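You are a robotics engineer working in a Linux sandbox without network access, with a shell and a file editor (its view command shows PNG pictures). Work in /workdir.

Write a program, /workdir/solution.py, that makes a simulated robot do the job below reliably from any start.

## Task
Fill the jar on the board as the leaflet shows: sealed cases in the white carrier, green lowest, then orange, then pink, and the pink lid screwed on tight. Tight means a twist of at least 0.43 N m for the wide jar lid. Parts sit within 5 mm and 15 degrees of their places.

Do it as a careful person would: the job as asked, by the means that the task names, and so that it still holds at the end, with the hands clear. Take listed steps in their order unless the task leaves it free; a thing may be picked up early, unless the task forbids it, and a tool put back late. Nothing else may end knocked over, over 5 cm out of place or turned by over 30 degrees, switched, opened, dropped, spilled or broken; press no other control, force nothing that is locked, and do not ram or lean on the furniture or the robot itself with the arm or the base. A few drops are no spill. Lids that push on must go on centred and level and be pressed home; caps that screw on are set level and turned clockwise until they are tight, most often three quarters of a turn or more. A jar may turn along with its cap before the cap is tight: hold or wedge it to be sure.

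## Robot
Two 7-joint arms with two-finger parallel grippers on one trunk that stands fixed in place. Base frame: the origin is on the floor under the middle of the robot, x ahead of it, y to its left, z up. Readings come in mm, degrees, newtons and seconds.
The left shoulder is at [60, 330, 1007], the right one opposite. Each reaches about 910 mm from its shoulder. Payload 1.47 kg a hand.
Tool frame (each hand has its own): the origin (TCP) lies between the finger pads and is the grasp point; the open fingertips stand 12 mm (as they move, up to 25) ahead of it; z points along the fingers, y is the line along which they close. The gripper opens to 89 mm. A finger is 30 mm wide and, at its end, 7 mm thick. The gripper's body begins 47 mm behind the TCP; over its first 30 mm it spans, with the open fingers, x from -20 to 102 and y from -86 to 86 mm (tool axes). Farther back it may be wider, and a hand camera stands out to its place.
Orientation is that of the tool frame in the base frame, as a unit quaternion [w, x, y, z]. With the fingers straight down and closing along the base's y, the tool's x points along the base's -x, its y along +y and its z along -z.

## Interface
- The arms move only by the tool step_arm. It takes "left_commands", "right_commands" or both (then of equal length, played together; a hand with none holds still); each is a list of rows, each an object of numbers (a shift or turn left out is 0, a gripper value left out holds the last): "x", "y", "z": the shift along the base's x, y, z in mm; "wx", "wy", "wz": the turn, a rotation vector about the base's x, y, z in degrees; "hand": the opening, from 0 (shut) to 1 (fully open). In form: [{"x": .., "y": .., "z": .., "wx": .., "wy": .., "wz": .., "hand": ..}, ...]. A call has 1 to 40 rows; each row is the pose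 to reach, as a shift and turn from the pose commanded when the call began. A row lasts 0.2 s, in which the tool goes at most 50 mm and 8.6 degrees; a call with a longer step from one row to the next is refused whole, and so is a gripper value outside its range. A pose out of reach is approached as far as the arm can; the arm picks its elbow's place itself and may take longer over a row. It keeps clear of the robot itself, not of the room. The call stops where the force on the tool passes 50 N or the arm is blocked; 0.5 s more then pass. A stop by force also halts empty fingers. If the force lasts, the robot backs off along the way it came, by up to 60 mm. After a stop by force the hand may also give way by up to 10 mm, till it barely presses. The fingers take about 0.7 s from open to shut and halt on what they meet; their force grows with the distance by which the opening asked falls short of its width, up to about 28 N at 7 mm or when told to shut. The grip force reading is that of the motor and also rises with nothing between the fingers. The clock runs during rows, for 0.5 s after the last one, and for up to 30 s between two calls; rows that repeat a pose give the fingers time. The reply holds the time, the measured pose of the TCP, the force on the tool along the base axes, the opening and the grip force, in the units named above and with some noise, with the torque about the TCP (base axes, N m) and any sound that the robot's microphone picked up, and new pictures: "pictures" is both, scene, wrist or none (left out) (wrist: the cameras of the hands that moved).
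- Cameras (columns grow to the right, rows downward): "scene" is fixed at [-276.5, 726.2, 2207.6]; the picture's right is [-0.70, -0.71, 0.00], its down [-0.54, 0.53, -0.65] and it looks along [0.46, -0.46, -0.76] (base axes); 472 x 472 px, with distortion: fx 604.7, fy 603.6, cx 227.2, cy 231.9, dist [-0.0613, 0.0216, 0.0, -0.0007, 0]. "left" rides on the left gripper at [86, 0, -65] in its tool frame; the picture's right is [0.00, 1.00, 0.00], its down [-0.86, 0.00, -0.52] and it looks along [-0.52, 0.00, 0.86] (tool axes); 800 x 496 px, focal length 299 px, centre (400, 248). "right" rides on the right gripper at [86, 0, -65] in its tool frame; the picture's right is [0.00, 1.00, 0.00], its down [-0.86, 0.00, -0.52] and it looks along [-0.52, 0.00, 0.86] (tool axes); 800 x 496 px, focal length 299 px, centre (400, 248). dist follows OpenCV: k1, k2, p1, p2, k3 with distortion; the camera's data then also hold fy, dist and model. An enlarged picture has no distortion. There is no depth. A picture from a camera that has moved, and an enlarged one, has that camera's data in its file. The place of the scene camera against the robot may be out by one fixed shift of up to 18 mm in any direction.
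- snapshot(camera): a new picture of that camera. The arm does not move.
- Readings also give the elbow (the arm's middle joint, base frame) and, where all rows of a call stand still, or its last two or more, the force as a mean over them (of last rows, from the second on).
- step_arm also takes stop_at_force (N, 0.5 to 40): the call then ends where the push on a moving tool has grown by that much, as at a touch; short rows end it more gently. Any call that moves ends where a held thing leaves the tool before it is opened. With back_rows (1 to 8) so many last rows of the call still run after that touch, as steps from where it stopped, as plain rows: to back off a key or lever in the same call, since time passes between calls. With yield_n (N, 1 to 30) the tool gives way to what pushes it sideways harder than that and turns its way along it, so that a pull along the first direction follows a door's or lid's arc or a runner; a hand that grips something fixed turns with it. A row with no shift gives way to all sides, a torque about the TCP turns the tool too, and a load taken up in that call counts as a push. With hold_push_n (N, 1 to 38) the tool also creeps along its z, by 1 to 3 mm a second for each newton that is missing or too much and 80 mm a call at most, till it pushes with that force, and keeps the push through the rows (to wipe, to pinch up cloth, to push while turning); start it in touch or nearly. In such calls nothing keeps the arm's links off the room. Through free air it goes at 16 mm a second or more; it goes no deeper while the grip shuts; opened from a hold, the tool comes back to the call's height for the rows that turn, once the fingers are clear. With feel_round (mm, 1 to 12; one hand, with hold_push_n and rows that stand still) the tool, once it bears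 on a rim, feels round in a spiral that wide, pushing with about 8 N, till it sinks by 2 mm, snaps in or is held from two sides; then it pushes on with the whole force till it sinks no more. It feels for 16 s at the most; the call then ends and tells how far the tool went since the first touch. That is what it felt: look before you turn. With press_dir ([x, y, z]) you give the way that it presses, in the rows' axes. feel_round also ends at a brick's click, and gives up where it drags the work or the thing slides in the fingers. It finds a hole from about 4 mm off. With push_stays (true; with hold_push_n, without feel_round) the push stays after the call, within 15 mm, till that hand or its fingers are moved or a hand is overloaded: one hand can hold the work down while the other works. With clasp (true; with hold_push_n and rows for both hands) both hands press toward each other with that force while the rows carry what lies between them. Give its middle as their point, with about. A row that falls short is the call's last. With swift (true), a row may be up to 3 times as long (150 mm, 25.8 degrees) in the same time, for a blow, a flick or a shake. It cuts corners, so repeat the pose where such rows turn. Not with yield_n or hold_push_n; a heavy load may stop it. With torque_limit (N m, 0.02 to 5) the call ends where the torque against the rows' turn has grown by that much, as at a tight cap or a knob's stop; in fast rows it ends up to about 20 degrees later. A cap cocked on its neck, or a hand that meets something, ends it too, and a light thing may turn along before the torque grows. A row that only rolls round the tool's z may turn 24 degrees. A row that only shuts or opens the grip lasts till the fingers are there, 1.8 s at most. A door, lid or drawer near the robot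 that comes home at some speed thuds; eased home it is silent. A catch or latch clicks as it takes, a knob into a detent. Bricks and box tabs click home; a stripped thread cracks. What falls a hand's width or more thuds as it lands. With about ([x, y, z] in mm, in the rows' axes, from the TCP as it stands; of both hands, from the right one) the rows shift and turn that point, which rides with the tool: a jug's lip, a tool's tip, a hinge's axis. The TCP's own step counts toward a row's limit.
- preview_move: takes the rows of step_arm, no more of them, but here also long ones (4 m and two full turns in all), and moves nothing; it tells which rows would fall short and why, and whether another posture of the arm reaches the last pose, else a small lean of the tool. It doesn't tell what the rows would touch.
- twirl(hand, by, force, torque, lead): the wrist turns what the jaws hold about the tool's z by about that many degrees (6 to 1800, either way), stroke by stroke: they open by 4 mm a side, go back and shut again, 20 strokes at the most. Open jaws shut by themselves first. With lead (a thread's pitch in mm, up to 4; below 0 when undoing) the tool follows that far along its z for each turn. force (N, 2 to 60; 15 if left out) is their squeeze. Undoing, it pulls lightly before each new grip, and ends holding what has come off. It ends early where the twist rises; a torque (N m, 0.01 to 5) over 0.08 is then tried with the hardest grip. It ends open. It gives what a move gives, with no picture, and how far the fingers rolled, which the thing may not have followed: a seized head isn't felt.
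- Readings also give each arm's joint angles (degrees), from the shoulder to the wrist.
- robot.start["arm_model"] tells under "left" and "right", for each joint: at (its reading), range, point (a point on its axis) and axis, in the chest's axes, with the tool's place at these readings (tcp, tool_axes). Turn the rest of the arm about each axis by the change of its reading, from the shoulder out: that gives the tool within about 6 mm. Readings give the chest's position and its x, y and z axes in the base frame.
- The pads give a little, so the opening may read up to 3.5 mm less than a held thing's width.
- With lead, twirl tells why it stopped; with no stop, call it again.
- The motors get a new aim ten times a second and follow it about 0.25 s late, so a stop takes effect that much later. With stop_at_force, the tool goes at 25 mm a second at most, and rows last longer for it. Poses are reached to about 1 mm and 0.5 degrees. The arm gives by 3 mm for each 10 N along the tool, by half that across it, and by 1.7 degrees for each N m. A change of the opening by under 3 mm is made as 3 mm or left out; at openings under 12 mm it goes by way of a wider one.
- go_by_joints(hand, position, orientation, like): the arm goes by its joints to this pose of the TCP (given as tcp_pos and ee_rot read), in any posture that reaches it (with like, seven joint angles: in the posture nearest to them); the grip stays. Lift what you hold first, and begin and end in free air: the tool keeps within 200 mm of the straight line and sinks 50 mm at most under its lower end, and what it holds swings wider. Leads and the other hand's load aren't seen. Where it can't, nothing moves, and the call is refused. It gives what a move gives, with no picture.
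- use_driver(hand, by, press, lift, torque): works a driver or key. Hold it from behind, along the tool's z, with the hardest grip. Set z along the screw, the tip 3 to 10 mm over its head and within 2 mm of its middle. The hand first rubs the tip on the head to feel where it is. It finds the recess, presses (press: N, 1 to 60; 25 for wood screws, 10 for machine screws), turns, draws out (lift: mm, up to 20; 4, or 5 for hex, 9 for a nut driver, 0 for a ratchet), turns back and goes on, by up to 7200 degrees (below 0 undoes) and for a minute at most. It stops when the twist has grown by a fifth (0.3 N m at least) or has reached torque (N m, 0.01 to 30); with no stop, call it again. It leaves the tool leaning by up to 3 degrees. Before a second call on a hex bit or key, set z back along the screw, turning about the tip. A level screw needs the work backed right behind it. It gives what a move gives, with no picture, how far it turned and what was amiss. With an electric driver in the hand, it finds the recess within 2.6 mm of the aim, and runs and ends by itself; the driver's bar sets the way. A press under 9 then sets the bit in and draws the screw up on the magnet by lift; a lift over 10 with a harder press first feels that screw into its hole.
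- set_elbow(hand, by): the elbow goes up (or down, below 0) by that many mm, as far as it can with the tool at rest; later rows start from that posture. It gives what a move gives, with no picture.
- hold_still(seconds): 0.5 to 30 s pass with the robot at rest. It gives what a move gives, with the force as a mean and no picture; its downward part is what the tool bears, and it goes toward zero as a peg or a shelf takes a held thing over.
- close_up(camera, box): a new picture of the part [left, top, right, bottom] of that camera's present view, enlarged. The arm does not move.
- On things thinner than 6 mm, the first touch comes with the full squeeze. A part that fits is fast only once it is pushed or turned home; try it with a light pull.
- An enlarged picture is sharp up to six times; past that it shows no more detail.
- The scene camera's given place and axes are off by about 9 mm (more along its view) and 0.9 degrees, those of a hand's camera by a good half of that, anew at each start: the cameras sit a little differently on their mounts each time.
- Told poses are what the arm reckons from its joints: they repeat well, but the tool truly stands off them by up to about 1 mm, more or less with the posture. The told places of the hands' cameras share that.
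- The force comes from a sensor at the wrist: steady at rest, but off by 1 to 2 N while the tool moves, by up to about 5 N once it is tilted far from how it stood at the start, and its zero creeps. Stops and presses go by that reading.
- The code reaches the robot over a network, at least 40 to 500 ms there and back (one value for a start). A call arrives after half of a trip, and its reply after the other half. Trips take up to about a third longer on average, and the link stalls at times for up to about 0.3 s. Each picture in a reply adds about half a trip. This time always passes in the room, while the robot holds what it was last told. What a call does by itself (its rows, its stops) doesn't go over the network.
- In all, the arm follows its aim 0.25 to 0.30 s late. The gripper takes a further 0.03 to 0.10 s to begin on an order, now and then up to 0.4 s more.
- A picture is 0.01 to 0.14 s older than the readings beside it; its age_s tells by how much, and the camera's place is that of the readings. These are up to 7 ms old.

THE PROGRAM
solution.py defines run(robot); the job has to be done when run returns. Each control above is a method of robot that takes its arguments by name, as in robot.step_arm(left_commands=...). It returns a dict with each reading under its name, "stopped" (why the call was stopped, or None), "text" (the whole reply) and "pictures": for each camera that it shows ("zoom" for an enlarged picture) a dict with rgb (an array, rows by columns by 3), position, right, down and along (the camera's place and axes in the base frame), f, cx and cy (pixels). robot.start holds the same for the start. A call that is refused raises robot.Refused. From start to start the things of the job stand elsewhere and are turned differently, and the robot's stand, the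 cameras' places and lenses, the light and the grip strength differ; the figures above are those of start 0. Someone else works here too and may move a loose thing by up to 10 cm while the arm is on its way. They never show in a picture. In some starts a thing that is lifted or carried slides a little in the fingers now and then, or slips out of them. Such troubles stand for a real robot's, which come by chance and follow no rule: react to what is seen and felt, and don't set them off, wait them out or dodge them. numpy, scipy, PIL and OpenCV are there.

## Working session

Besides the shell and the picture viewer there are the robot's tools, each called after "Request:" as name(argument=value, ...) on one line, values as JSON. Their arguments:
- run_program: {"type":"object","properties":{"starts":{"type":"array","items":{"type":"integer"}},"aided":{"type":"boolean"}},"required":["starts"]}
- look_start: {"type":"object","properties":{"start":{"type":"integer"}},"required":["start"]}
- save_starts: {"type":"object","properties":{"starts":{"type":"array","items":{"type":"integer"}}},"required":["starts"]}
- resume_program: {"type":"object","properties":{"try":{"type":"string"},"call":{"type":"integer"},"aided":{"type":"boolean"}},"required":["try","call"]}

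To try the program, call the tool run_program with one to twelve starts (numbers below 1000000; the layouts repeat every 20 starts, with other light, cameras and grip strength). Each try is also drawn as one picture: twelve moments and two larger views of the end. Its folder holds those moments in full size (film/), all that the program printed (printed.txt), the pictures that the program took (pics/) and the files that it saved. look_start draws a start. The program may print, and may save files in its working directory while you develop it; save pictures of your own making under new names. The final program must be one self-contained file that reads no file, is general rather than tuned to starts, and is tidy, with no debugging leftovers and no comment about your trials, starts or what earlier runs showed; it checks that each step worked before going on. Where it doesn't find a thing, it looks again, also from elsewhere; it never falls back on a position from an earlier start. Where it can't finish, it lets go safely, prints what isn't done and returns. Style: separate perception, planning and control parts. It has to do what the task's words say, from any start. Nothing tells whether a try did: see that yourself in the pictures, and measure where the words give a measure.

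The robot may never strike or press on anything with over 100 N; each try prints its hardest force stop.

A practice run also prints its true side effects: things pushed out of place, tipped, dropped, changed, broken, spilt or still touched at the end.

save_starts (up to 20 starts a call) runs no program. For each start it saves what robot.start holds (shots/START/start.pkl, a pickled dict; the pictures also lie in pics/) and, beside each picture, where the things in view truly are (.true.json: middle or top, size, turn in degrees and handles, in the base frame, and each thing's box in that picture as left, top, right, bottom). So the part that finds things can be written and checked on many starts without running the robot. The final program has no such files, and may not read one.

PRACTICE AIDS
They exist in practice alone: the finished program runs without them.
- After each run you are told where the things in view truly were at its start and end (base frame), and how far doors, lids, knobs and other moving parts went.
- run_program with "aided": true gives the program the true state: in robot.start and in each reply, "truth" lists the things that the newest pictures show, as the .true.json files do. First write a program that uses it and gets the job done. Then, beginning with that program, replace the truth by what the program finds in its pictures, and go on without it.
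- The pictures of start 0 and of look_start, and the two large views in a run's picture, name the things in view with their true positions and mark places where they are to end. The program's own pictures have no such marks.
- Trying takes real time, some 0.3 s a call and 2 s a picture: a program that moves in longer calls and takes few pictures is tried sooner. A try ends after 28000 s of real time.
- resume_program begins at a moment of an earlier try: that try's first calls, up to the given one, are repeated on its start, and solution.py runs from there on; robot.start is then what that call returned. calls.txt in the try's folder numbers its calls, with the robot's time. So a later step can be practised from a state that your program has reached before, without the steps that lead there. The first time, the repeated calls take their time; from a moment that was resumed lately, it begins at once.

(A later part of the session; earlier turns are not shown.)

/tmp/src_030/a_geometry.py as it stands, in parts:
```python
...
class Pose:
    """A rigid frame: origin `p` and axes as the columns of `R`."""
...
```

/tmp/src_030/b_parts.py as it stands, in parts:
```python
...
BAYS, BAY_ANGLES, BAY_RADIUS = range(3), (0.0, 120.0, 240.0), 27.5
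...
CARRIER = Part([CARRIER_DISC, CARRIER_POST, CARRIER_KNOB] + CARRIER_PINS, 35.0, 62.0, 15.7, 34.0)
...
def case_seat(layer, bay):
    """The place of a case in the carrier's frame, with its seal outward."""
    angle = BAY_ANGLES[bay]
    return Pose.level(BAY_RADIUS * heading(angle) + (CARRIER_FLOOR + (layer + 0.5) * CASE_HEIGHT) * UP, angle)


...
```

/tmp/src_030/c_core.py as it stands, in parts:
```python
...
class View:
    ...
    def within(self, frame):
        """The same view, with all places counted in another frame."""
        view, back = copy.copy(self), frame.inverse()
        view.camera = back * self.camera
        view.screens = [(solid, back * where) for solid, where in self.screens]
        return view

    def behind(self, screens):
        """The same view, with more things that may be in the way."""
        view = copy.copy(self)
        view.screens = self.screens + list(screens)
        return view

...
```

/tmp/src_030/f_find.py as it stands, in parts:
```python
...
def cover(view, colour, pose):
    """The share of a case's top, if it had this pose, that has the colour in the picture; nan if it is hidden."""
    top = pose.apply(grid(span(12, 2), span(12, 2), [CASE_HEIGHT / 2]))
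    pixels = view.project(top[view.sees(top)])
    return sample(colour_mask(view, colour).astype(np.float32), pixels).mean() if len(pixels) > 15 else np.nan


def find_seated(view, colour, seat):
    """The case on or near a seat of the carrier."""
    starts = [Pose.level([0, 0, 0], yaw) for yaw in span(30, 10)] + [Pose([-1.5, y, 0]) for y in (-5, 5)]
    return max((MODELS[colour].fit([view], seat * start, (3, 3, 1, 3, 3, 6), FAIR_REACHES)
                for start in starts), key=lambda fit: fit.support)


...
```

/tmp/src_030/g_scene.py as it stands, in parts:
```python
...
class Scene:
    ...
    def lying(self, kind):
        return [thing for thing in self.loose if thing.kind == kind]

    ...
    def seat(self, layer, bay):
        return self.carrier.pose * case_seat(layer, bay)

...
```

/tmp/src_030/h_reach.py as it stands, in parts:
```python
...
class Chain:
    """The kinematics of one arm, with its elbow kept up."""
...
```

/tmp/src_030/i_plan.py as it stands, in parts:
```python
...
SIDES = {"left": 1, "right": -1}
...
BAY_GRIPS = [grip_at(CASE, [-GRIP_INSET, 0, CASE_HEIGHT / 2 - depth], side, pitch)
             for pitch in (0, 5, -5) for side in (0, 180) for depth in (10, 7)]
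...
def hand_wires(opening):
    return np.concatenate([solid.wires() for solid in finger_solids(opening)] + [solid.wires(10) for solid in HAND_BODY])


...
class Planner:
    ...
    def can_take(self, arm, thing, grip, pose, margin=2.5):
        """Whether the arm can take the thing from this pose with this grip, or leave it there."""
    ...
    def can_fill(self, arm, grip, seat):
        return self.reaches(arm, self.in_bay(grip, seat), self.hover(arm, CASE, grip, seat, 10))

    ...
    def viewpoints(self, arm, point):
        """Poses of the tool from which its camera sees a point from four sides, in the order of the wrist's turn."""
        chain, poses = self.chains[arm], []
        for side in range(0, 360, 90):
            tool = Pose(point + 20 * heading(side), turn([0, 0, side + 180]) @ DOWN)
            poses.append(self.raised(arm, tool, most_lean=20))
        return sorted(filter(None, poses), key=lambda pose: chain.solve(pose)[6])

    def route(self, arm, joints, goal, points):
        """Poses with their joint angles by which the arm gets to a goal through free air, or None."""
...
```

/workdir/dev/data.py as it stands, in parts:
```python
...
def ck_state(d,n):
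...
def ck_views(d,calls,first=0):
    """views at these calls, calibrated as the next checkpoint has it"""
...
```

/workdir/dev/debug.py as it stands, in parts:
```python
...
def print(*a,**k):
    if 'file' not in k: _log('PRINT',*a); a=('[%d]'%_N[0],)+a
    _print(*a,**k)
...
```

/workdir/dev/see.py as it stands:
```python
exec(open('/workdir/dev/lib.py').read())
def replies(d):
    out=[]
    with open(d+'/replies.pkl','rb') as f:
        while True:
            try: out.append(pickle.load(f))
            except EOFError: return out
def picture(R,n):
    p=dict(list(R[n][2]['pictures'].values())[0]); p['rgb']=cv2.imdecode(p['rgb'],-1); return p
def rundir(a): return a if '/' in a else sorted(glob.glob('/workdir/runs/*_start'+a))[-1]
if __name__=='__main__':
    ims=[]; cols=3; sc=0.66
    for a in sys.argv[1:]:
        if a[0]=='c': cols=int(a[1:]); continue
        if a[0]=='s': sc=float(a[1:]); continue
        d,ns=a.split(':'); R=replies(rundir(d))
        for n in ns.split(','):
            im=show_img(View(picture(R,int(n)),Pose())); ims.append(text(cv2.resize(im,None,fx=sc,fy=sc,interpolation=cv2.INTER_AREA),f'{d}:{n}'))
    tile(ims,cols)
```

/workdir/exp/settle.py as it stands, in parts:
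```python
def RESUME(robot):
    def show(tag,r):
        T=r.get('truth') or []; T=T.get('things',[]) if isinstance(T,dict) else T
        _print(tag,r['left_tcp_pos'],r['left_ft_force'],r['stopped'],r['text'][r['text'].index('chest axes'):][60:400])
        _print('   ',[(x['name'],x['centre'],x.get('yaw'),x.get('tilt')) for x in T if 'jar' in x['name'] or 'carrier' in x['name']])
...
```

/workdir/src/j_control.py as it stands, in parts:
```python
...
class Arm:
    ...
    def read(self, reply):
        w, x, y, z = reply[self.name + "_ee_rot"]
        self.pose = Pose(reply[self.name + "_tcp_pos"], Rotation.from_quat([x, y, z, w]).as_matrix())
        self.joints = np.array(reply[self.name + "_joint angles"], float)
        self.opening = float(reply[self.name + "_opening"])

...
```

```bash
cd /workdir; for s in 660 661 662 663 665 666 667 668 669 670 671; do echo == $s; grep -E "CARRIER|=====" runs/030_start$s/log.txt | sed -E 's/ +/ /g' | grep -v pack_case | tail -6 | cut -c1-100; grep find_lid_on_jar runs/030_start$s/log.txt | tail -2 | sed -E 's/ +/ /g'; done
```

```text
== 660
[311 630.5] ===== set_right
[324 665.1] ===== place_carrier
[340 697.9] CARRIER [ 0.5 -0.5 -0.1] yaw 0.5 tilt 0.0 
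[429 849.7] CARRIER [ 0.4 -0.5 0.3] yaw 1.3 tilt 0.0 
[429 849.7] ===== close_jar
[449 915.5] ===== leave
[445 878.8] find_lid_on_jar sup 0.52 [-0.3 -0.1 89.3] yaw 0.0 tilt 0.1
[448 914.0] find_lid_on_jar sup 0.70 [-0.4 1. 85.8] yaw -0.0 tilt 0.2
== 661
[249 478.9] ===== recover
[252 486.8] CARRIER [2.7 1.2 0.8] yaw -0.5 tilt 0.0 off
[252 486.8] ===== centre_carrier
[264 503.8] CARRIER [0.5 0.4 0.4] yaw 0.6 tilt 0.0 
[264 503.8] ===== close_jar
[283 578.0] ===== leave
[279 531.3] find_lid_on_jar sup 0.50 [ 0.5 0.3 88.5] yaw 0.0 tilt 0.3
[282 576.2] find_lid_on_jar sup 0.55 [ 0.6 0.4 84.8] yaw -0.0 tilt 0.1
== 662
[ 29 76.4] CARRIER [ 1.1 0.7 -0.2] yaw -0.2 tilt 0.0 
[ 86 197.0] ===== recover
[ 90 208.5] CARRIER [1.1 0.3 0.1] yaw -0.2 tilt 0.0 
[238 511.1] CARRIER [1.1 0.3 0.2] yaw 0.3 tilt 0.0 
[238 511.1] ===== close_jar
[257 559.6] ===== leave
[253 537.8] find_lid_on_jar sup 0.52 [-1. 0.3 88.5] yaw 0.0 tilt 0.2
[256 557.3] find_lid_on_jar sup 0.69 [-0.4 -0.2 84.7] yaw -0.0 tilt 0.3
== 663
[244 463.8] CARRIER [ 0.6 -0.7 0.5] yaw -0.3 tilt 0.0 
[300 555.1] CARRIER [ 1.4 -0.7 -0.5] yaw -0.4 tilt 0.0 off
[300 555.1] ===== centre_carrier
[312 571.1] CARRIER [ 0.1 -1.1 0.1] yaw -0.4 tilt 0.0 
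[312 571.1] ===== close_jar
[331 638.6] ===== leave
[327 593.3] find_lid_on_jar sup 0.55 [ 0.6 -0.4 88.6] yaw -0.0 tilt 0.3
[330 637.2] find_lid_on_jar sup 0.68 [ 0.9 0.4 85.2] yaw -0.0 tilt 0.6
== 665
[147 285.3] CARRIER [1.3 1.3 0.2] yaw 0.2 tilt 0.0 off
[253 450.1] CARRIER [1. 1.1 0.4] yaw 0.4 tilt 0.0 off
[253 450.1] ===== centre_carrier
[265 466.8] CARRIER [-0.4 -0.6 0.4] yaw -0.1 tilt 0.0 
[265 466.8] ===== close_jar
[284 525.2] ===== leave
[280 488.0] find_lid_on_jar sup 0.53 [-0.5 -0.4 88.9] yaw 0.0 tilt 0.5
[283 523.7] find_lid_on_jar sup 0.65 [ 0. -2.2 85.3] yaw 0.0 tilt 0.4
== 666
[194 346.5] CARRIER [-1.7 -0.2 -0.1] yaw -0.1 tilt 0.0 off
[248 440.3] CARRIER [-1.6 -0.3 0.2] yaw -0.2 tilt 0.0 off
[248 440.3] ===== centre_carrier
[260 457.2] CARRIER [-0.7 -0.3 0.3] yaw -0.4 tilt 0.0 
[260 457.2] ===== close_jar
[279 506.8] ===== leave
[275 485.7] find_lid_on_jar sup 0.51 [-0.6 1.2 88.9] yaw -0.0 tilt 0.1
[278 505.3] find_lid_on_jar sup 0.51 [-2. 0.2 85.4] yaw -0.0 tilt 0.2
== 667
[202 422.9] CARRIER [0.1 1.2 0.4] yaw 0.7 tilt 0.0 
[256 515.4] CARRIER [-0.2 1.4 -0.2] yaw 0.3 tilt 0.0 off
[256 515.4] ===== centre_carrier
[268 533.9] CARRIER [-0.1 1.3 0.2] yaw 0.3 tilt 0.0 
[268 533.9] ===== close_jar
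[288 606.4] ===== leave
[284 575.4] find_lid_on_jar sup 0.53 [-0.8 0.7 88.4] yaw 0.0 tilt 0.1
[287 604.5] find_lid_on_jar sup 0.68 [ 0.1 1.6 84.8] yaw 0.0 tilt 0.3
== 668
[168 391.8] ===== take_off_stray
[179 415.2] ===== place_carrier
[195 446.4] CARRIER [ 1.3 -0.2 -0.2] yaw -0.2 tilt 0.0 
[349 715.4] CARRIER [1.1 0.2 0.2] yaw -0.4 tilt 0.0 
[349 715.4] ===== close_jar
[368 755.4] ===== leave
[364 735.6] find_lid_on_jar sup 0.60 [ 0.1 1.2 88.9] yaw 0.0 tilt 0.2
[367 754.0] find_lid_on_jar sup 0.56 [-1.5 1.1 85.3] yaw 0.0 tilt 0.1
== 669
[ 39 93.8] CARRIER [-1. 1.5 -0. ] yaw -0.5 tilt 0.0 off
[234 452.3] CARRIER [-0.8 1.8 -0.2] yaw 0.1 tilt 0.0 off
[234 452.3] ===== centre_carrier
[246 470.8] CARRIER [0.1 0.3 0. ] yaw 0.0 tilt 0.0 
[246 470.8] ===== close_jar
[265 533.1] ===== leave
[261 501.0] find_lid_on_jar sup 0.51 [ 0.1 0.3 87.3] yaw 0.0 tilt 0.1
[264 531.2] find_lid_on_jar sup 0.66 [-0.2 0.6 83.8] yaw 0.0 tilt 0.2
== 670
[116 234.7] CARRIER [-0.8 0.3 -0.1] yaw 0.1 tilt 0.0 
[154 301.6] ===== recover
[157 306.7] CARRIER [-0.7 -0.3 -0.1] yaw 0.1 tilt 0.0 
[265 510.6] CARRIER [-0.9 0.3 0.1] yaw 0.9 tilt 0.0 
[265 510.6] ===== close_jar
[284 561.5] ===== leave
[280 539.8] find_lid_on_jar sup 0.61 [-0.2 1.7 88.5] yaw 0.0 tilt 0.2
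[283 560.0] find_lid_on_jar sup 0.58 [-1.4 1.1 84.3] yaw -0.0 tilt 0.4
== 671
[ 30 88.4] CARRIER [ 1.5 0.8 -0.8] yaw 0.1 tilt 0.0 off
[277 568.8] CARRIER [ 1.6 0.9 -0.5] yaw 0.3 tilt 0.0 off
[277 568.8] ===== centre_carrier
[289 589.0] CARRIER [-0.4 0.1 0.3] yaw 0.4 tilt 0.0 
[289 589.0] ===== close_jar
[308 654.7] ===== leave
[304 616.4] find_lid_on_jar sup 0.50 [-0.3 -0.3 88.3] yaw 0.0 tilt 0.3
[307 652.9] find_lid_on_jar sup 0.59 [ 0.2 -0.7 84.8] yaw -0.0 tilt 0.2
```

```bash
cd /workdir; cat dev/data.py; cat dev/lib.py | head -60; cat src/h_reach.py; ls runs | sed 's/_start.*//' | uniq -c | tr '\n' ' '
```

```text
exec(open('/workdir/dev/see.py').read().split("if __name__")[0])
def run_views(d):
    """[(call, kind, view)] with the run's own calibration, and the board."""
    R=replies(d); cks=sorted(glob.glob(d+'/ck/*.pkl'),key=lambda f:int(os.path.basename(f)[:-4]))
    if R[0][2].get('time_s',0)>0 or len(cks)<2: return [],None
    st=load(cks[1]); f=d+'/mounts.pkl'
    if not os.path.exists(f):
        M={}
        for h in SIDES:
            ps=[picture(R,n) for n,(c,kw,r) in enumerate(R[:13]) if c=='snapshot' and kw['camera']==h]
            m=measure_mount(ps).pose; M[h]=(m.p,m.R)
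        pickle.dump(M,open(f,'wb'))
    M=load(f); out=[]; op={}
    for n,(c,kw,r) in enumerate(R):
        if not isinstance(r,dict): continue
        for h in SIDES:
            if h+'_opening' in r: op[h]=r[h+'_opening']
        if c in('snapshot','close_up'):
            h=kw['camera']; p=picture(R,n); T=told(p)*NOMINAL_MOUNT.inverse()
            v=View(p,T*Pose(*M[h]),[(s,T) for s in finger_solids(op[h])],st['arms'][h]['board_chroma']); v.tool=T; v.opening=op[h]; v.arm=h
            out.append((n,c,v))
    return out,Pose(*st['scene']['board'][1:])
def ck_state(d,n):
    st=load(f'{d}/ck/{n}.pkl')
    def und(o):
        if isinstance(o,tuple) and len(o)==3 and isinstance(o[0],str) and o[0]=='Pose': return Pose(o[1],o[2])
        if isinstance(o,tuple) and len(o)==3 and isinstance(o[0],str) and o[0]=='Thing': return Thing(o[1],und(o[2]))
        if isinstance(o,list): return [und(x) for x in o]
        if isinstance(o,dict): return {k:und(x) for k,x in o.items()}
        return o
    s=Scene(); vars(s).update(und(st['scene'])); return s,und(st['arms']),st
def ck_views(d,calls,first=0):
    """views at these calls, calibrated as the next checkpoint has it"""
    R=replies(d); cks=sorted(int(os.path.basename(f)[:-4]) for f in glob.glob(d+'/ck/*.pkl'))
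    s,arms,_=ck_state(d,min([c for c in cks if c>=max(calls)] or [cks[-1]])); out=[]
    for n in calls:
        c,kw,r=R[n-first]; h=kw['camera']; p=picture(R,n-first); T=told(p)*NOMINAL_MOUNT.inverse()
        op=next(x[2][h+'_opening'] for x in R[n-first::-1] if isinstance(x[2],dict) and h+'_opening' in x[2])
        v=View(p,T*arms[h]['mount'],[(q,T) for q in finger_solids(op)],arms[h]['board_chroma']); v.tool=T; v.truth=r.get('truth'); out.append(v)
    return out,s
import sys,glob,pickle,os,time,json
for _f in sorted(glob.glob('/workdir/src/*.py')):
    exec(compile(open(_f).read(),_f,'exec'),globals())
from PIL import Image
np.set_printoptions(suppress=True,precision=2,linewidth=170)
def load(f): return pickle.load(open(f,'rb'))
def told(p): return Pose(p['position'],Rotation.from_matrix(np.c_[p['right'],p['down'],p['along']]).as_matrix())
def show_img(view,s=1):
    im=view.rgb; im=np.clip(255*(im/np.percentile(im,98))**0.8,0,255).astype(np.uint8)
    return cv2.resize(im,None,fx=s,fy=s,interpolation=cv2.INTER_CUBIC) if s!=1 else im.copy()
def dots(im,px,c=(0,255,255),s=1,r=1):
    for u in px:
        if np.all(np.abs(u)<1e4): cv2.circle(im,(int(round(((u[0]+.5)*s-.5)*16)),int(round(((u[1]+.5)*s-.5)*16))),int(r*16),c,-1,cv2.LINE_AA,4)
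    return im
def tile(ims,cols,out='/tmp/a.png'):
    h=max(i.shape[0] for i in ims);w=max(i.shape[1] for i in ims)
    W=np.zeros((h*((len(ims)+cols-1)//cols),w*cols,3),np.uint8)
    for k,i in enumerate(ims): W[h*(k//cols):h*(k//cols)+i.shape[0],w*(k%cols):w*(k%cols)+i.shape[1]]=i if i.ndim==3 else i[...,None]
    Image.fromarray(W).save(out)
def text(im,t,xy=(4,16),c=(255,255,0),s=0.5):
    cv2.putText(im,t,tuple(int(v) for v in xy),0,s,(0,0,0),3); cv2.putText(im,t,tuple(int(v) for v in xy),0,s,c,1); return im
def qpose(p,q): return Pose(p,Rotation.from_quat([*q[1:],q[0]]).as_matrix())
_mounts={}
def mount_of(d,h):
    f=f'{d}/{h}_mount.pkl'
    if not os.path.exists(f):
        if os.path.exists(f'{d}/{h}_s0.pkl'): ps=[load(g) for g in (f'{d}/{h}_s0.pkl',f'{d}/{h}_s1.pkl') if os.path.exists(g)]
        else: ps=[load('/workdir/shots/%s/start.pkl'%d.split('start')[-1])['pictures'][h]]
        m=measure_mount(ps); pickle.dump((m.pose.p,m.pose.R),open(f,'wb'))
    return Pose(*load(f))
def dview(d,name,src='told'):
    p=load(f'{d}/{name}.pkl'); h=p['cam']
    T=told(p)*NOMINAL_MOUNT.inverse() if src=='told' else qpose(p[h+'_p'],p[h+'_q'])
    v=View(p,T*mount_of(d,h)); v.tool=T; return v
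def truth(d,name): return [t for t in load(d+'/truth.pkl') if t['name']==name]
DS=['/workdir/runs/009_start%d'%n for n in(25,3,28,14)]
def rectify(v,pose,half,s=4,grid_=10,hy=None):
    hy=hy or half
    g=np.stack(np.meshgrid(np.arange(-half,half,1/s)+.5/s,-(np.arange(-hy,hy,1/s)+.5/s)),-1)
    im=sample(show_img(v),v.project(pose.apply(np.concatenate([g,g[...,:1]*0],-1)))).copy()
    if grid_:
        o=im.copy()
        for k in range(-int(half//grid_),int(half//grid_)+1):
            x=int((half+k*grid_)*s); cv2.line(o,(x,0),(x,im.shape[0]),(0,255,255),1)
            if k%2==0: cv2.putText(im,str(k*grid_),(x-8,10),0,.35,(255,0,0),1)
        for k in range(-int(hy//grid_),int(hy//grid_)+1):
            y=int((hy-k*grid_)*s); cv2.line(o,(0,y),(im.shape[1],y),(0,255,255),1)
            if k%2==0: cv2.putText(im,str(k*grid_),(0,y+4),0,.35,(255,0,0),1)
        im=(im*.8+o*.2).astype(np.uint8)
    return im
def shot_truth(n):
    T={}
    for m in (n%20,n%20+20):
        for c in('scene','left','right'):
            t=json.load(open(f'/workdir/shots/{m}/pics/000_{c}.true.json'))
            for x in t['things']:
                k=(x['name'],)+tuple(np.round(x['centre']))
                if not any(k[0]==o[0] and np.linalg.norm(np.subtract(k[1:],o[1:]))<5 for o in T): T[k]=x
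    return list(T.values())
def shot_view(n,h):
# =====================================================================================
# Planning: what an arm can reach
# =====================================================================================


class Chain:
    """The kinematics of one arm, with its elbow kept up."""

    SEED = np.array([30.0, 0, 0, 110, 0, 60, 0])
    SPARE = np.array([6.0, 6, 6, 6, 6, 6, 12])  # kept from the joints' limits

    def __init__(self, model, chest):
        self.at = np.array(model["at"], float)
        self.range = np.array(model["range"], float)
        self.points = chest.apply(model["point"])
        self.axes = unit(model["axis"]) @ chest.R.T
        self.tool = chest * Pose(model["tcp"], Rotation.from_matrix(np.transpose(model["tool_axes"])).as_matrix())
        self.shoulder = self.points[1]
        self.stretch = np.linalg.norm(np.diff(self.points[[1, 3, 5]], axis=0), axis=1).sum() - 12
        self.wrist = self.tool.local(self.points[5])

    def forward(self, joints):
        """The tool's pose, and a point on each joint's axis and that axis."""
        frame, points, axes = Pose(), [], []
        for point, axis, R in zip(self.points, self.axes, turn(self.axes * (joints - self.at)[:, None])):
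            points.append(frame.apply(point))
            axes.append(frame.R @ axis)
            frame = frame * Pose(point - R @ point, R)
        return frame * self.tool, np.array(points), np.array(axes)

    def at_ease(self, joints, wrist):
        """Whether the arm keeps off its limits and off the other arm's shoulder."""
        return (np.all((joints > self.range[:, 0] + self.SPARE) & (joints < self.range[:, 1] - self.SPARE))
                and np.linalg.norm(wrist - self.shoulder) < self.stretch
                and np.linalg.norm(wrist[:2] - self.shoulder[:2] * [1, -1]) > 245)

    def solve(self, pose):
        """Joint angles that reach a pose with something to spare, or None."""
        shoulder = pose.local(self.shoulder)
        nearest = np.hypot(np.hypot(*shoulder[:2]) - np.hypot(*self.wrist[:2]), shoulder[2] - self.wrist[2])
        if nearest > self.stretch:
            return None
        joints = self.SEED.copy()
        for _ in range(30):
            tool, points, axes = self.forward(joints)
            step = tool.step_to(pose)
            error = np.r_[step[:3] / 300, np.radians(step[3:]), -np.radians(joints[2])]
            if np.abs(error).max() < 3e-4:
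                joints[6] = wrap(joints[6])
                return joints if self.at_ease(joints, points[5]) else None
            jacobian = np.vstack([np.cross(axes, tool.p - points).T / 300, axes.T, np.eye(7)[2]])
            change = np.linalg.solve(jacobian.T @ jacobian + 1e-4 * np.eye(7), jacobian.T @ error)
            joints += np.degrees(change) * min(1.0, 0.4 / np.abs(change[:6]).max())
        return None

    def leaned_in(self, pose, pivot, most):
        """The pose, leaned about a pivot toward the shoulder no more than is needed to reach it, or None."""
        axis = unit(np.cross(UP, self.shoulder - pivot))
        for lean in np.arange(0, most + 1, 2.0):
            R = turn(lean * axis)
            leaned = Pose(pivot + R @ (pose.p - pivot), R @ pose.R)
            if self.solve(leaned) is not None:
                return leaned
        return None
      1 002       1 003       1 004       1 005       1 006       1 007       6 009       4 010       4 011       4 012       1 013       1 014       8 015       1 016       6 017       6 018      10 019      10 020       8 021       6 022       5 023      12 024      12 025       1 026      12 027      10 028       1 029      12 030 
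```

```bash
cd /workdir; python3 dev/see.py 664:136,148,153 c3 s0.66
```

```text
(no output)
```

View /tmp/a.png

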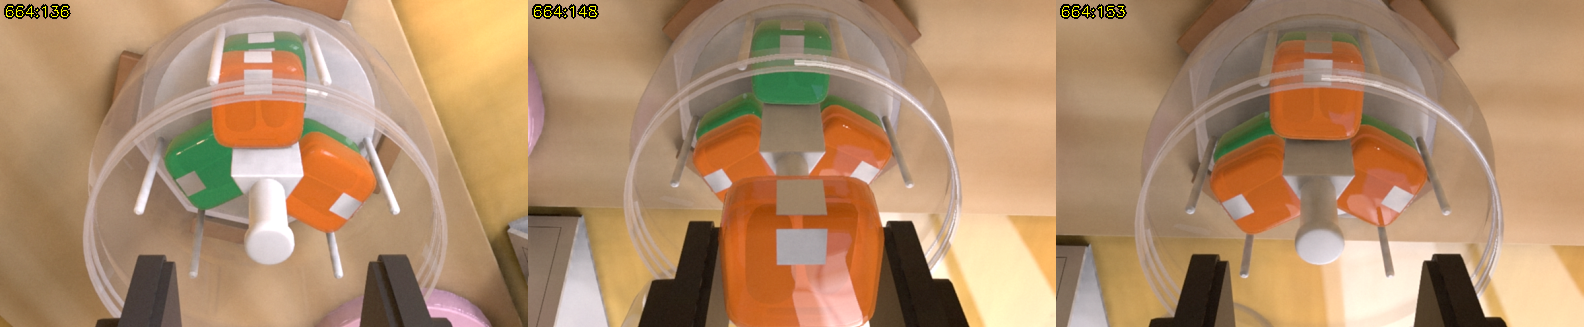

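```bash
cd /workdir; cat > /tmp/t.py <<'E'
exec(open('/workdir/dev/data.py').read())
d='/workdir/runs/030_start664'
s,arms,st=ck_state(d,303)
start=st['start']; chest=Pose(start["chest position"], np.transpose(start["chest axes"]))
chains={n:Chain(start["arm_model"][n],chest) for n in SIDES}
P=Planner(s,chains)
for t in s.loose: print(t.kind,t.pose.p,t.pose.yaw,t.pose.tilt)
print(s.packed.keys(), s.carrier.pose.yaw)
for arm in SIDES:
    print(arm,[P.can_fill(arm,g,s.seat(2,2)) for g in BAY_GRIPS])
    case=s.lying('pink')[0]
    print(arm,[P.can_take(arm,case,g,case.pose) for g in BAY_GRIPS])
    for pose in P.viewpoints(arm,case.pose.p): print(pose.p,pose.yaw,P.route(arm,arms[arm]['joints'],pose,hand_wires(39)) is not None)
V,_=ck_views(d,[153]); s,_,_=ck_state(d,153)
v=V[0].within(s.carrier.pose).behind((solid,Pose()) for solid in CARRIER.solids)
for b in BAYS:
    f=find_seated(v,'orange',case_seat(1,b)); print(b,cover(v,'orange',case_seat(1,b)),cover(v,'pink',case_seat(2,b)),f.support,find_seated(v,'green',case_seat(0,b)).support,find_seated(v,'pink',case_seat(2,b)).support)
E
python3 /tmp/t.py; grep -E "spot pink" runs/030_start664/log.txt | sed -E 's/ +/ /g' | cut -c1-150 | tail -30
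```

```text
lid [ 484.37 -174.82  760.6 ] -0.0001326796134104995 8.537736462515939e-07
pink [ 705.96 -299.4   770.37] 42.493649852104696 90.2871171197648
dict_keys([(0, 0), (0, 2), (1, 0), (1, 2), (0, 1), (1, 1), (2, 0), (2, 1)]) 179.62737332825102
left [np.True_, np.True_, np.True_, np.True_, np.True_, np.True_, np.True_, np.True_, np.True_, np.True_, np.True_, np.True_]
left [False, False, False, False, False, False, False, False, False, False, False, False]
right [np.True_, np.True_, np.True_, np.True_, np.True_, np.True_, np.True_, np.True_, np.True_, np.True_, np.True_, np.True_]
right [False, False, False, False, False, False, False, False, False, False, False, False]
[ 705.96 -279.4   925.6 ] 0.0 False
[ 725.96 -299.4   925.6 ] 0.0 False
[ 705.96 -319.4   925.6 ] 0.0 False
0 0.844308 0.0 0.8304903949489971 0.1914725468572178 0.18782133261480247
1 0.19976884 0.0 0.7876998768277131 0.19238785030226102 0.07558854178321206
2 0.712255 0.0 0.7116938178960812 0.14284307361084303 0.11142473177349284
[ 85 188.0] spot pink sup 0.60 [514.7 185.8 751. ] yaw 174.6 tilt 2.3 rested [506.5 183.2 769.6] seal 0.51
[ 85 188.0] spot pink sup 0.83 [307.2 189.9 765.5] yaw 4.6 tilt 4.9 rested [308. 189.3 769.6] seal 0.53
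[ 88 197.2] spot pink sup 0.76 [305.6 189.3 767.2] yaw 4.0 tilt 0.8 rested [307.3 188.9 769.6] seal 0.88
[105 226.0] spot pink sup 0.76 [506.8 181.3 766.4] yaw 174.6 tilt 1.0 rested [505.4 181.9 769.6] seal 0.73
[105 226.0] spot pink sup 0.79 [307.5 187.7 768.3] yaw 3.8 tilt 0.2 rested [308.1 188. 769.6] seal 0.93
[122 257.6] spot pink sup 0.77 [507.1 182.2 766.8] yaw 174.3 tilt 0.8 rested [505.5 182.4 769.6] seal 0.92
[139 289.4] spot pink sup 0.85 [ 376. -243.2 767.3] yaw 157.1 tilt 2.8 rested [ 375.8 -242.7 769.6] seal 0.64
[156 319.5] spot pink sup 0.19 [ 640.1 -210.4 793.2] yaw -150.2 tilt 0.9 rested [ 672.4 -251.8 758.6] seal -0.15
[156 319.5] spot pink sup 0.71 [511.3 185.5 755.7] yaw 174.5 tilt 3.7 rested [505.3 183.6 769.6] seal 0.53
[156 319.5] spot pink sup 0.82 [306.6 189.9 764.9] yaw 4.3 tilt 3.7 rested [307.5 189.2 769.6] seal 0.52
[160 328.4] spot pink sup 0.18 [ 570.4 -163.2 870.6] yaw -82.3 tilt 40.0 rested [ 667.5 -180.7 767.3] seal -0.04
[160 328.4] spot pink sup 0.69 [510.6 190.3 761.3] yaw 173.7 tilt 1.6 rested [506.9 182.2 769.6] seal 0.41
[160 328.4] spot pink sup 0.80 [ 378. -244.6 766.6] yaw 156.9 tilt 0.7 rested [ 377.9 -243.5 769.6] seal 0.55
[160 328.4] spot pink sup 0.79 [308.8 191.3 765.8] yaw 4.3 tilt 0.4 rested [309.5 187.7 769.6] seal 0.50
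[162 333.9] spot pink sup 0.86 [ 377.4 -243.9 766.3] yaw 157.3 tilt 1.7 rested [ 377.4 -243.2 769.6] seal 0.53
[162 333.9] spot pink sup 0.15 [ 586.3 -172.8 854.3] yaw 52.8 tilt 24.0 rested [ 665.9 -173.7 765.3] seal -0.01
[165 339.3] spot pink sup 0.68 [510. 181.6 757.5] yaw 173.3 tilt 5.7 rested [505.5 182. 769.6] seal 0.51
[165 339.3] spot pink sup 0.82 [306.5 188.8 765.6] yaw 3.9 tilt 3.1 rested [307.5 188.8 769.6] seal 0.51
[167 343.5] spot pink sup 0.71 [299.5 195.4 758.2] yaw 4.6 tilt 1.7 rested [306.9 189.3 769.6] seal 0.29
[167 343.5] spot pink sup 0.61 [504.7 191.7 754. ] yaw 170.5 tilt 7.6 rested [505.1 183.6 769.6] seal 0.38
[170 350.8] spot pink sup 0.84 [ 374.6 -250.4 760.1] yaw 154.9 tilt 0.7 rested [ 377.3 -242.7 769.6] seal 0.37
[170 350.8] spot pink sup 0.41 [ 801.9 -424.1 644.4] yaw 42.5 tilt 90.3 rested [ 706. -299.4 770.4] seal 0.00
[170 350.8] spot pink sup 0.16 [ 612.5 -171.9 823.3] yaw 29.5 tilt 90.4 rested [ 642.3 -209.5 770. ] seal 0.00
[170 350.8] spot pink sup 0.74 [307.2 190.2 766.4] yaw 4.2 tilt 0.7 rested [308.8 188.5 769.6] seal 0.35
[238 537.2] spot pink sup 0.75 [310.7 194.3 763. ] yaw 5.9 tilt 2.0 rested [310. 188.4 769.9] seal 0.47
[255 578.8] spot pink sup 0.81 [ 377.3 -248.9 764.3] yaw 157.4 tilt 1.0 rested [ 377.6 -242.4 769.7] seal 0.36
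[272 611.4] spot pink sup 0.84 [ 378. -242.9 768.1] yaw 156.8 tilt 0.8 rested [ 377.5 -242.6 769.7] seal 0.72
[273 611.4] spot pink sup 0.84 [ 377.4 -242.6 769.9] yaw 156.8 tilt 0.1 rested [ 377.4 -242.6 769.7] seal 0.85
[289 642.9] spot pink sup 0.80 [308.6 188.4 767.5] yaw 3.9 tilt 0.7 rested [309.4 188.5 769.7] seal 0.76
[290 642.9] spot pink sup 0.84 [309.8 188.6 770.4] yaw 3.9 tilt 0.1 rested [309.5 188.5 769.7] seal 0.84
```

```bash
cd /workdir; grep -c REFUSED runs/02[0-9]*/log.txt runs/030*/log.txt | grep -v ":0"; grep -h REFUSED runs/0[23]*/log.txt | cut -c12- | sort | uniq -c; tail -12 runs/030_start667/log.txt | sed -E 's/ +/ /g' | cut -c1-260; python3 - <<'E'
exec(open('/workdir/dev/see.py').read().split("if __name__")[0])
R=replies('/workdir/runs/030_start667')
print(R[-1][1]); print(R[-2][2]['left_joint angles'],R[-2][2]['left_tcp_pos'],R[-2][2]['right_tcp_pos'],R[-2][2]['right_joint angles'], R[-2][2]['left_elbow'])
print(R[0][2]['arm_model']['left']['range'])
for n in range(268,289):
    r=R[n][2]
    if 'left_joint angles' in r: print(n,R[n][0],r['left_joint angles'],r['left_tcp_pos'])
E
grep -n "def hides" -A16 src/a_geometry.py
```

```text
runs/030_start667/log.txt:1
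      1  REFUSED go_by_joints it found no way there; nothing moved
[283 575.4] l step [487.7 58.1 900.1] err [ 0. 0. 0. 0.1 0.1 -0. ] open 46.4 F [0.0, 0.0, -0.3] T [-0.01, -0.02, 0.01] j7 151 
[284 575.4] view l f 398 pose drift [-0.5 -0.8 0.4 -0.1 0. -0.1]
[284 575.4] find_lid_on_jar sup 0.53 [-0.8 0.7 88.4] yaw 0.0 tilt 0.1
[285 603.3] l twir [488.3 60.1 897.9] err [0. 0. 0. 0. 0. 0.] open 41.3 F [-0.2, 0.0, -0.4] T [-0.01, -0.04, 0.01] j7 -1 the twist at the wrist rose to the torque asked for fingers rolled: 319.0; strokes: 4; stopped: the twist at the wrist rose to the torque a
[286 604.5] l step [488.3 60.1 897.9] err [0. 0. 0. 0. 0. 0.] open 46.1 F [-0.2, 0.0, -0.5] T [0.0, -0.02, 0.0] j7 -1 
[287 604.5] view l f 393 pose drift [-0.5 -0.7 0.5 -0.1 0.1 -0.1]
[287 604.5] find_lid_on_jar sup 0.68 [ 0.1 1.6 84.8] yaw 0.0 tilt 0.3
[288 606.4] l step [487.5 59.8 926.2] err [-0.8 -0.4 0.3 0. 0. 0. ] open 46.4 F [0.0, -0.1, -0.3] T [0.0, -0.01, 0.0] j7 -1 
[288 606.4] ===== leave
[289 606.4] REFUSED go_by_joints it found no way there; nothing moved
[289 606.4] PRINT Trouble: the left arm refused a move: it found no way there; nothing moved.
[289 606.4] PRINT Done: the jar is filled and its lid is tight.
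{'hand': 'left', 'position': [280.0, 390.0, 1280.0], 'orientation': [4.849102486937751e-17, -0.6106267567864359, 0.7919185336235532, 3.7390105158611894e-17], 'like': [-15.266617798778578, -30.54295540339637, 0.00021508220454779722, 89.98167206991317, -0.0015742315005405905, 120.55505602093156, -119.97266891349301]}
[21.1, 9.2, 11.7, 113.0, -2.1, 58.0, -1.3] [487.5, 59.8, 926.2] [280.5, -389.8, 1280.2] [-12.2, -30.5, -1.5, 89.9, -0.7, 120.6, -118.5] [147.1, 285.2, 1287.9]
[[-175.0, 175.0], [-116.0, 118.0], [-175.0, 175.0], [-3.0, 181.0], [-175.0, 175.0], [-95.0, 178.0], [-175.0, 175.0]]
269 go_by_joints [53.1, 34.7, -0.8, 75.3, 0.6, 70.0, 157.3] [445.2, -173.7, 926.8]
270 step_arm [53.1, 34.7, -0.8, 75.3, 0.6, 70.0, 157.3] [445.0, -173.8, 926.8]
272 go_by_joints [50.3, 34.9, 3.3, 75.1, -1.9, 70.1, -156.9] [446.3, -174.1, 927.0]
273 step_arm [51.4, 39.3, 1.5, 82.1, -1.1, 58.6, -157.3] [446.1, -174.0, 841.4]
275 step_arm [51.2, 40.2, 1.8, 82.8, -1.3, 57.0, -157.7] [446.1, -174.2, 829.2]
276 step_arm [51.1, 41.7, 2.0, 83.4, -1.5, 55.0, -157.6] [445.8, -174.2, 810.9]
277 step_arm [51.1, 41.7, 2.0, 83.4, -1.5, 54.9, -157.6] [445.7, -174.2, 810.8]
278 step_arm [50.0, 35.0, 3.6, 74.9, -2.1, 70.3, -156.8] [446.0, -174.0, 926.6]
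279 go_by_joints [36.3, 8.9, -4.1, 112.8, 0.5, 58.3, 151.5] [486.9, 59.3, 927.3]
281 step_arm [36.1, 10.2, -4.0, 113.3, 1.2, 56.7, 151.0] [488.2, 57.9, 914.7]
282 step_arm [36.1, 11.1, -3.9, 114.7, 1.2, 54.3, 151.0] [487.7, 58.1, 900.1]
283 step_arm [36.1, 11.1, -3.9, 114.7, 1.2, 54.3, 151.0] [487.7, 58.1, 900.1]
285 twirl [21.2, 11.3, 11.5, 115.1, -2.6, 53.8, -0.9] [488.3, 60.1, 897.9]
286 step_arm [21.2, 11.3, 11.5, 115.1, -2.6, 53.8, -0.9] [488.3, 60.1, 897.9]
288 step_arm [21.1, 9.2, 11.7, 113.0, -2.1, 58.0, -1.3] [487.5, 59.8, 926.2]
145:    def hides(self, points, eye, margin):
146-        """Whether the body, grown by the margin, lies between each point and the eye."""
147-        here = points @ self.planes[:, :3].T + self.planes[:, 3] - margin
148-        there = self.planes[:, :3] @ eye + self.planes[:, 3] - margin
149-        crossing = here / np.where(here == there, 1e-9, here - there)
150-        enter = np.where(here > 0, np.where(there < 0, crossing, 2), 0).max(1)
151-        leave = np.where((here <= 0) & (there > 0), crossing, 1).min(1)
152-        return enter < leave
153-
154-
155-def box(x, y, z):
156-    return Solid(grid(x, y, z))
157-
158-
159-def spindle(profile, sides, centre=(0, 0, 0), phase=0.0):
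160-    """A body of rotation about z with the given (radius, height) pairs."""
161-    ring = heading(phase + np.arange(sides) * 360.0 / sides)
```

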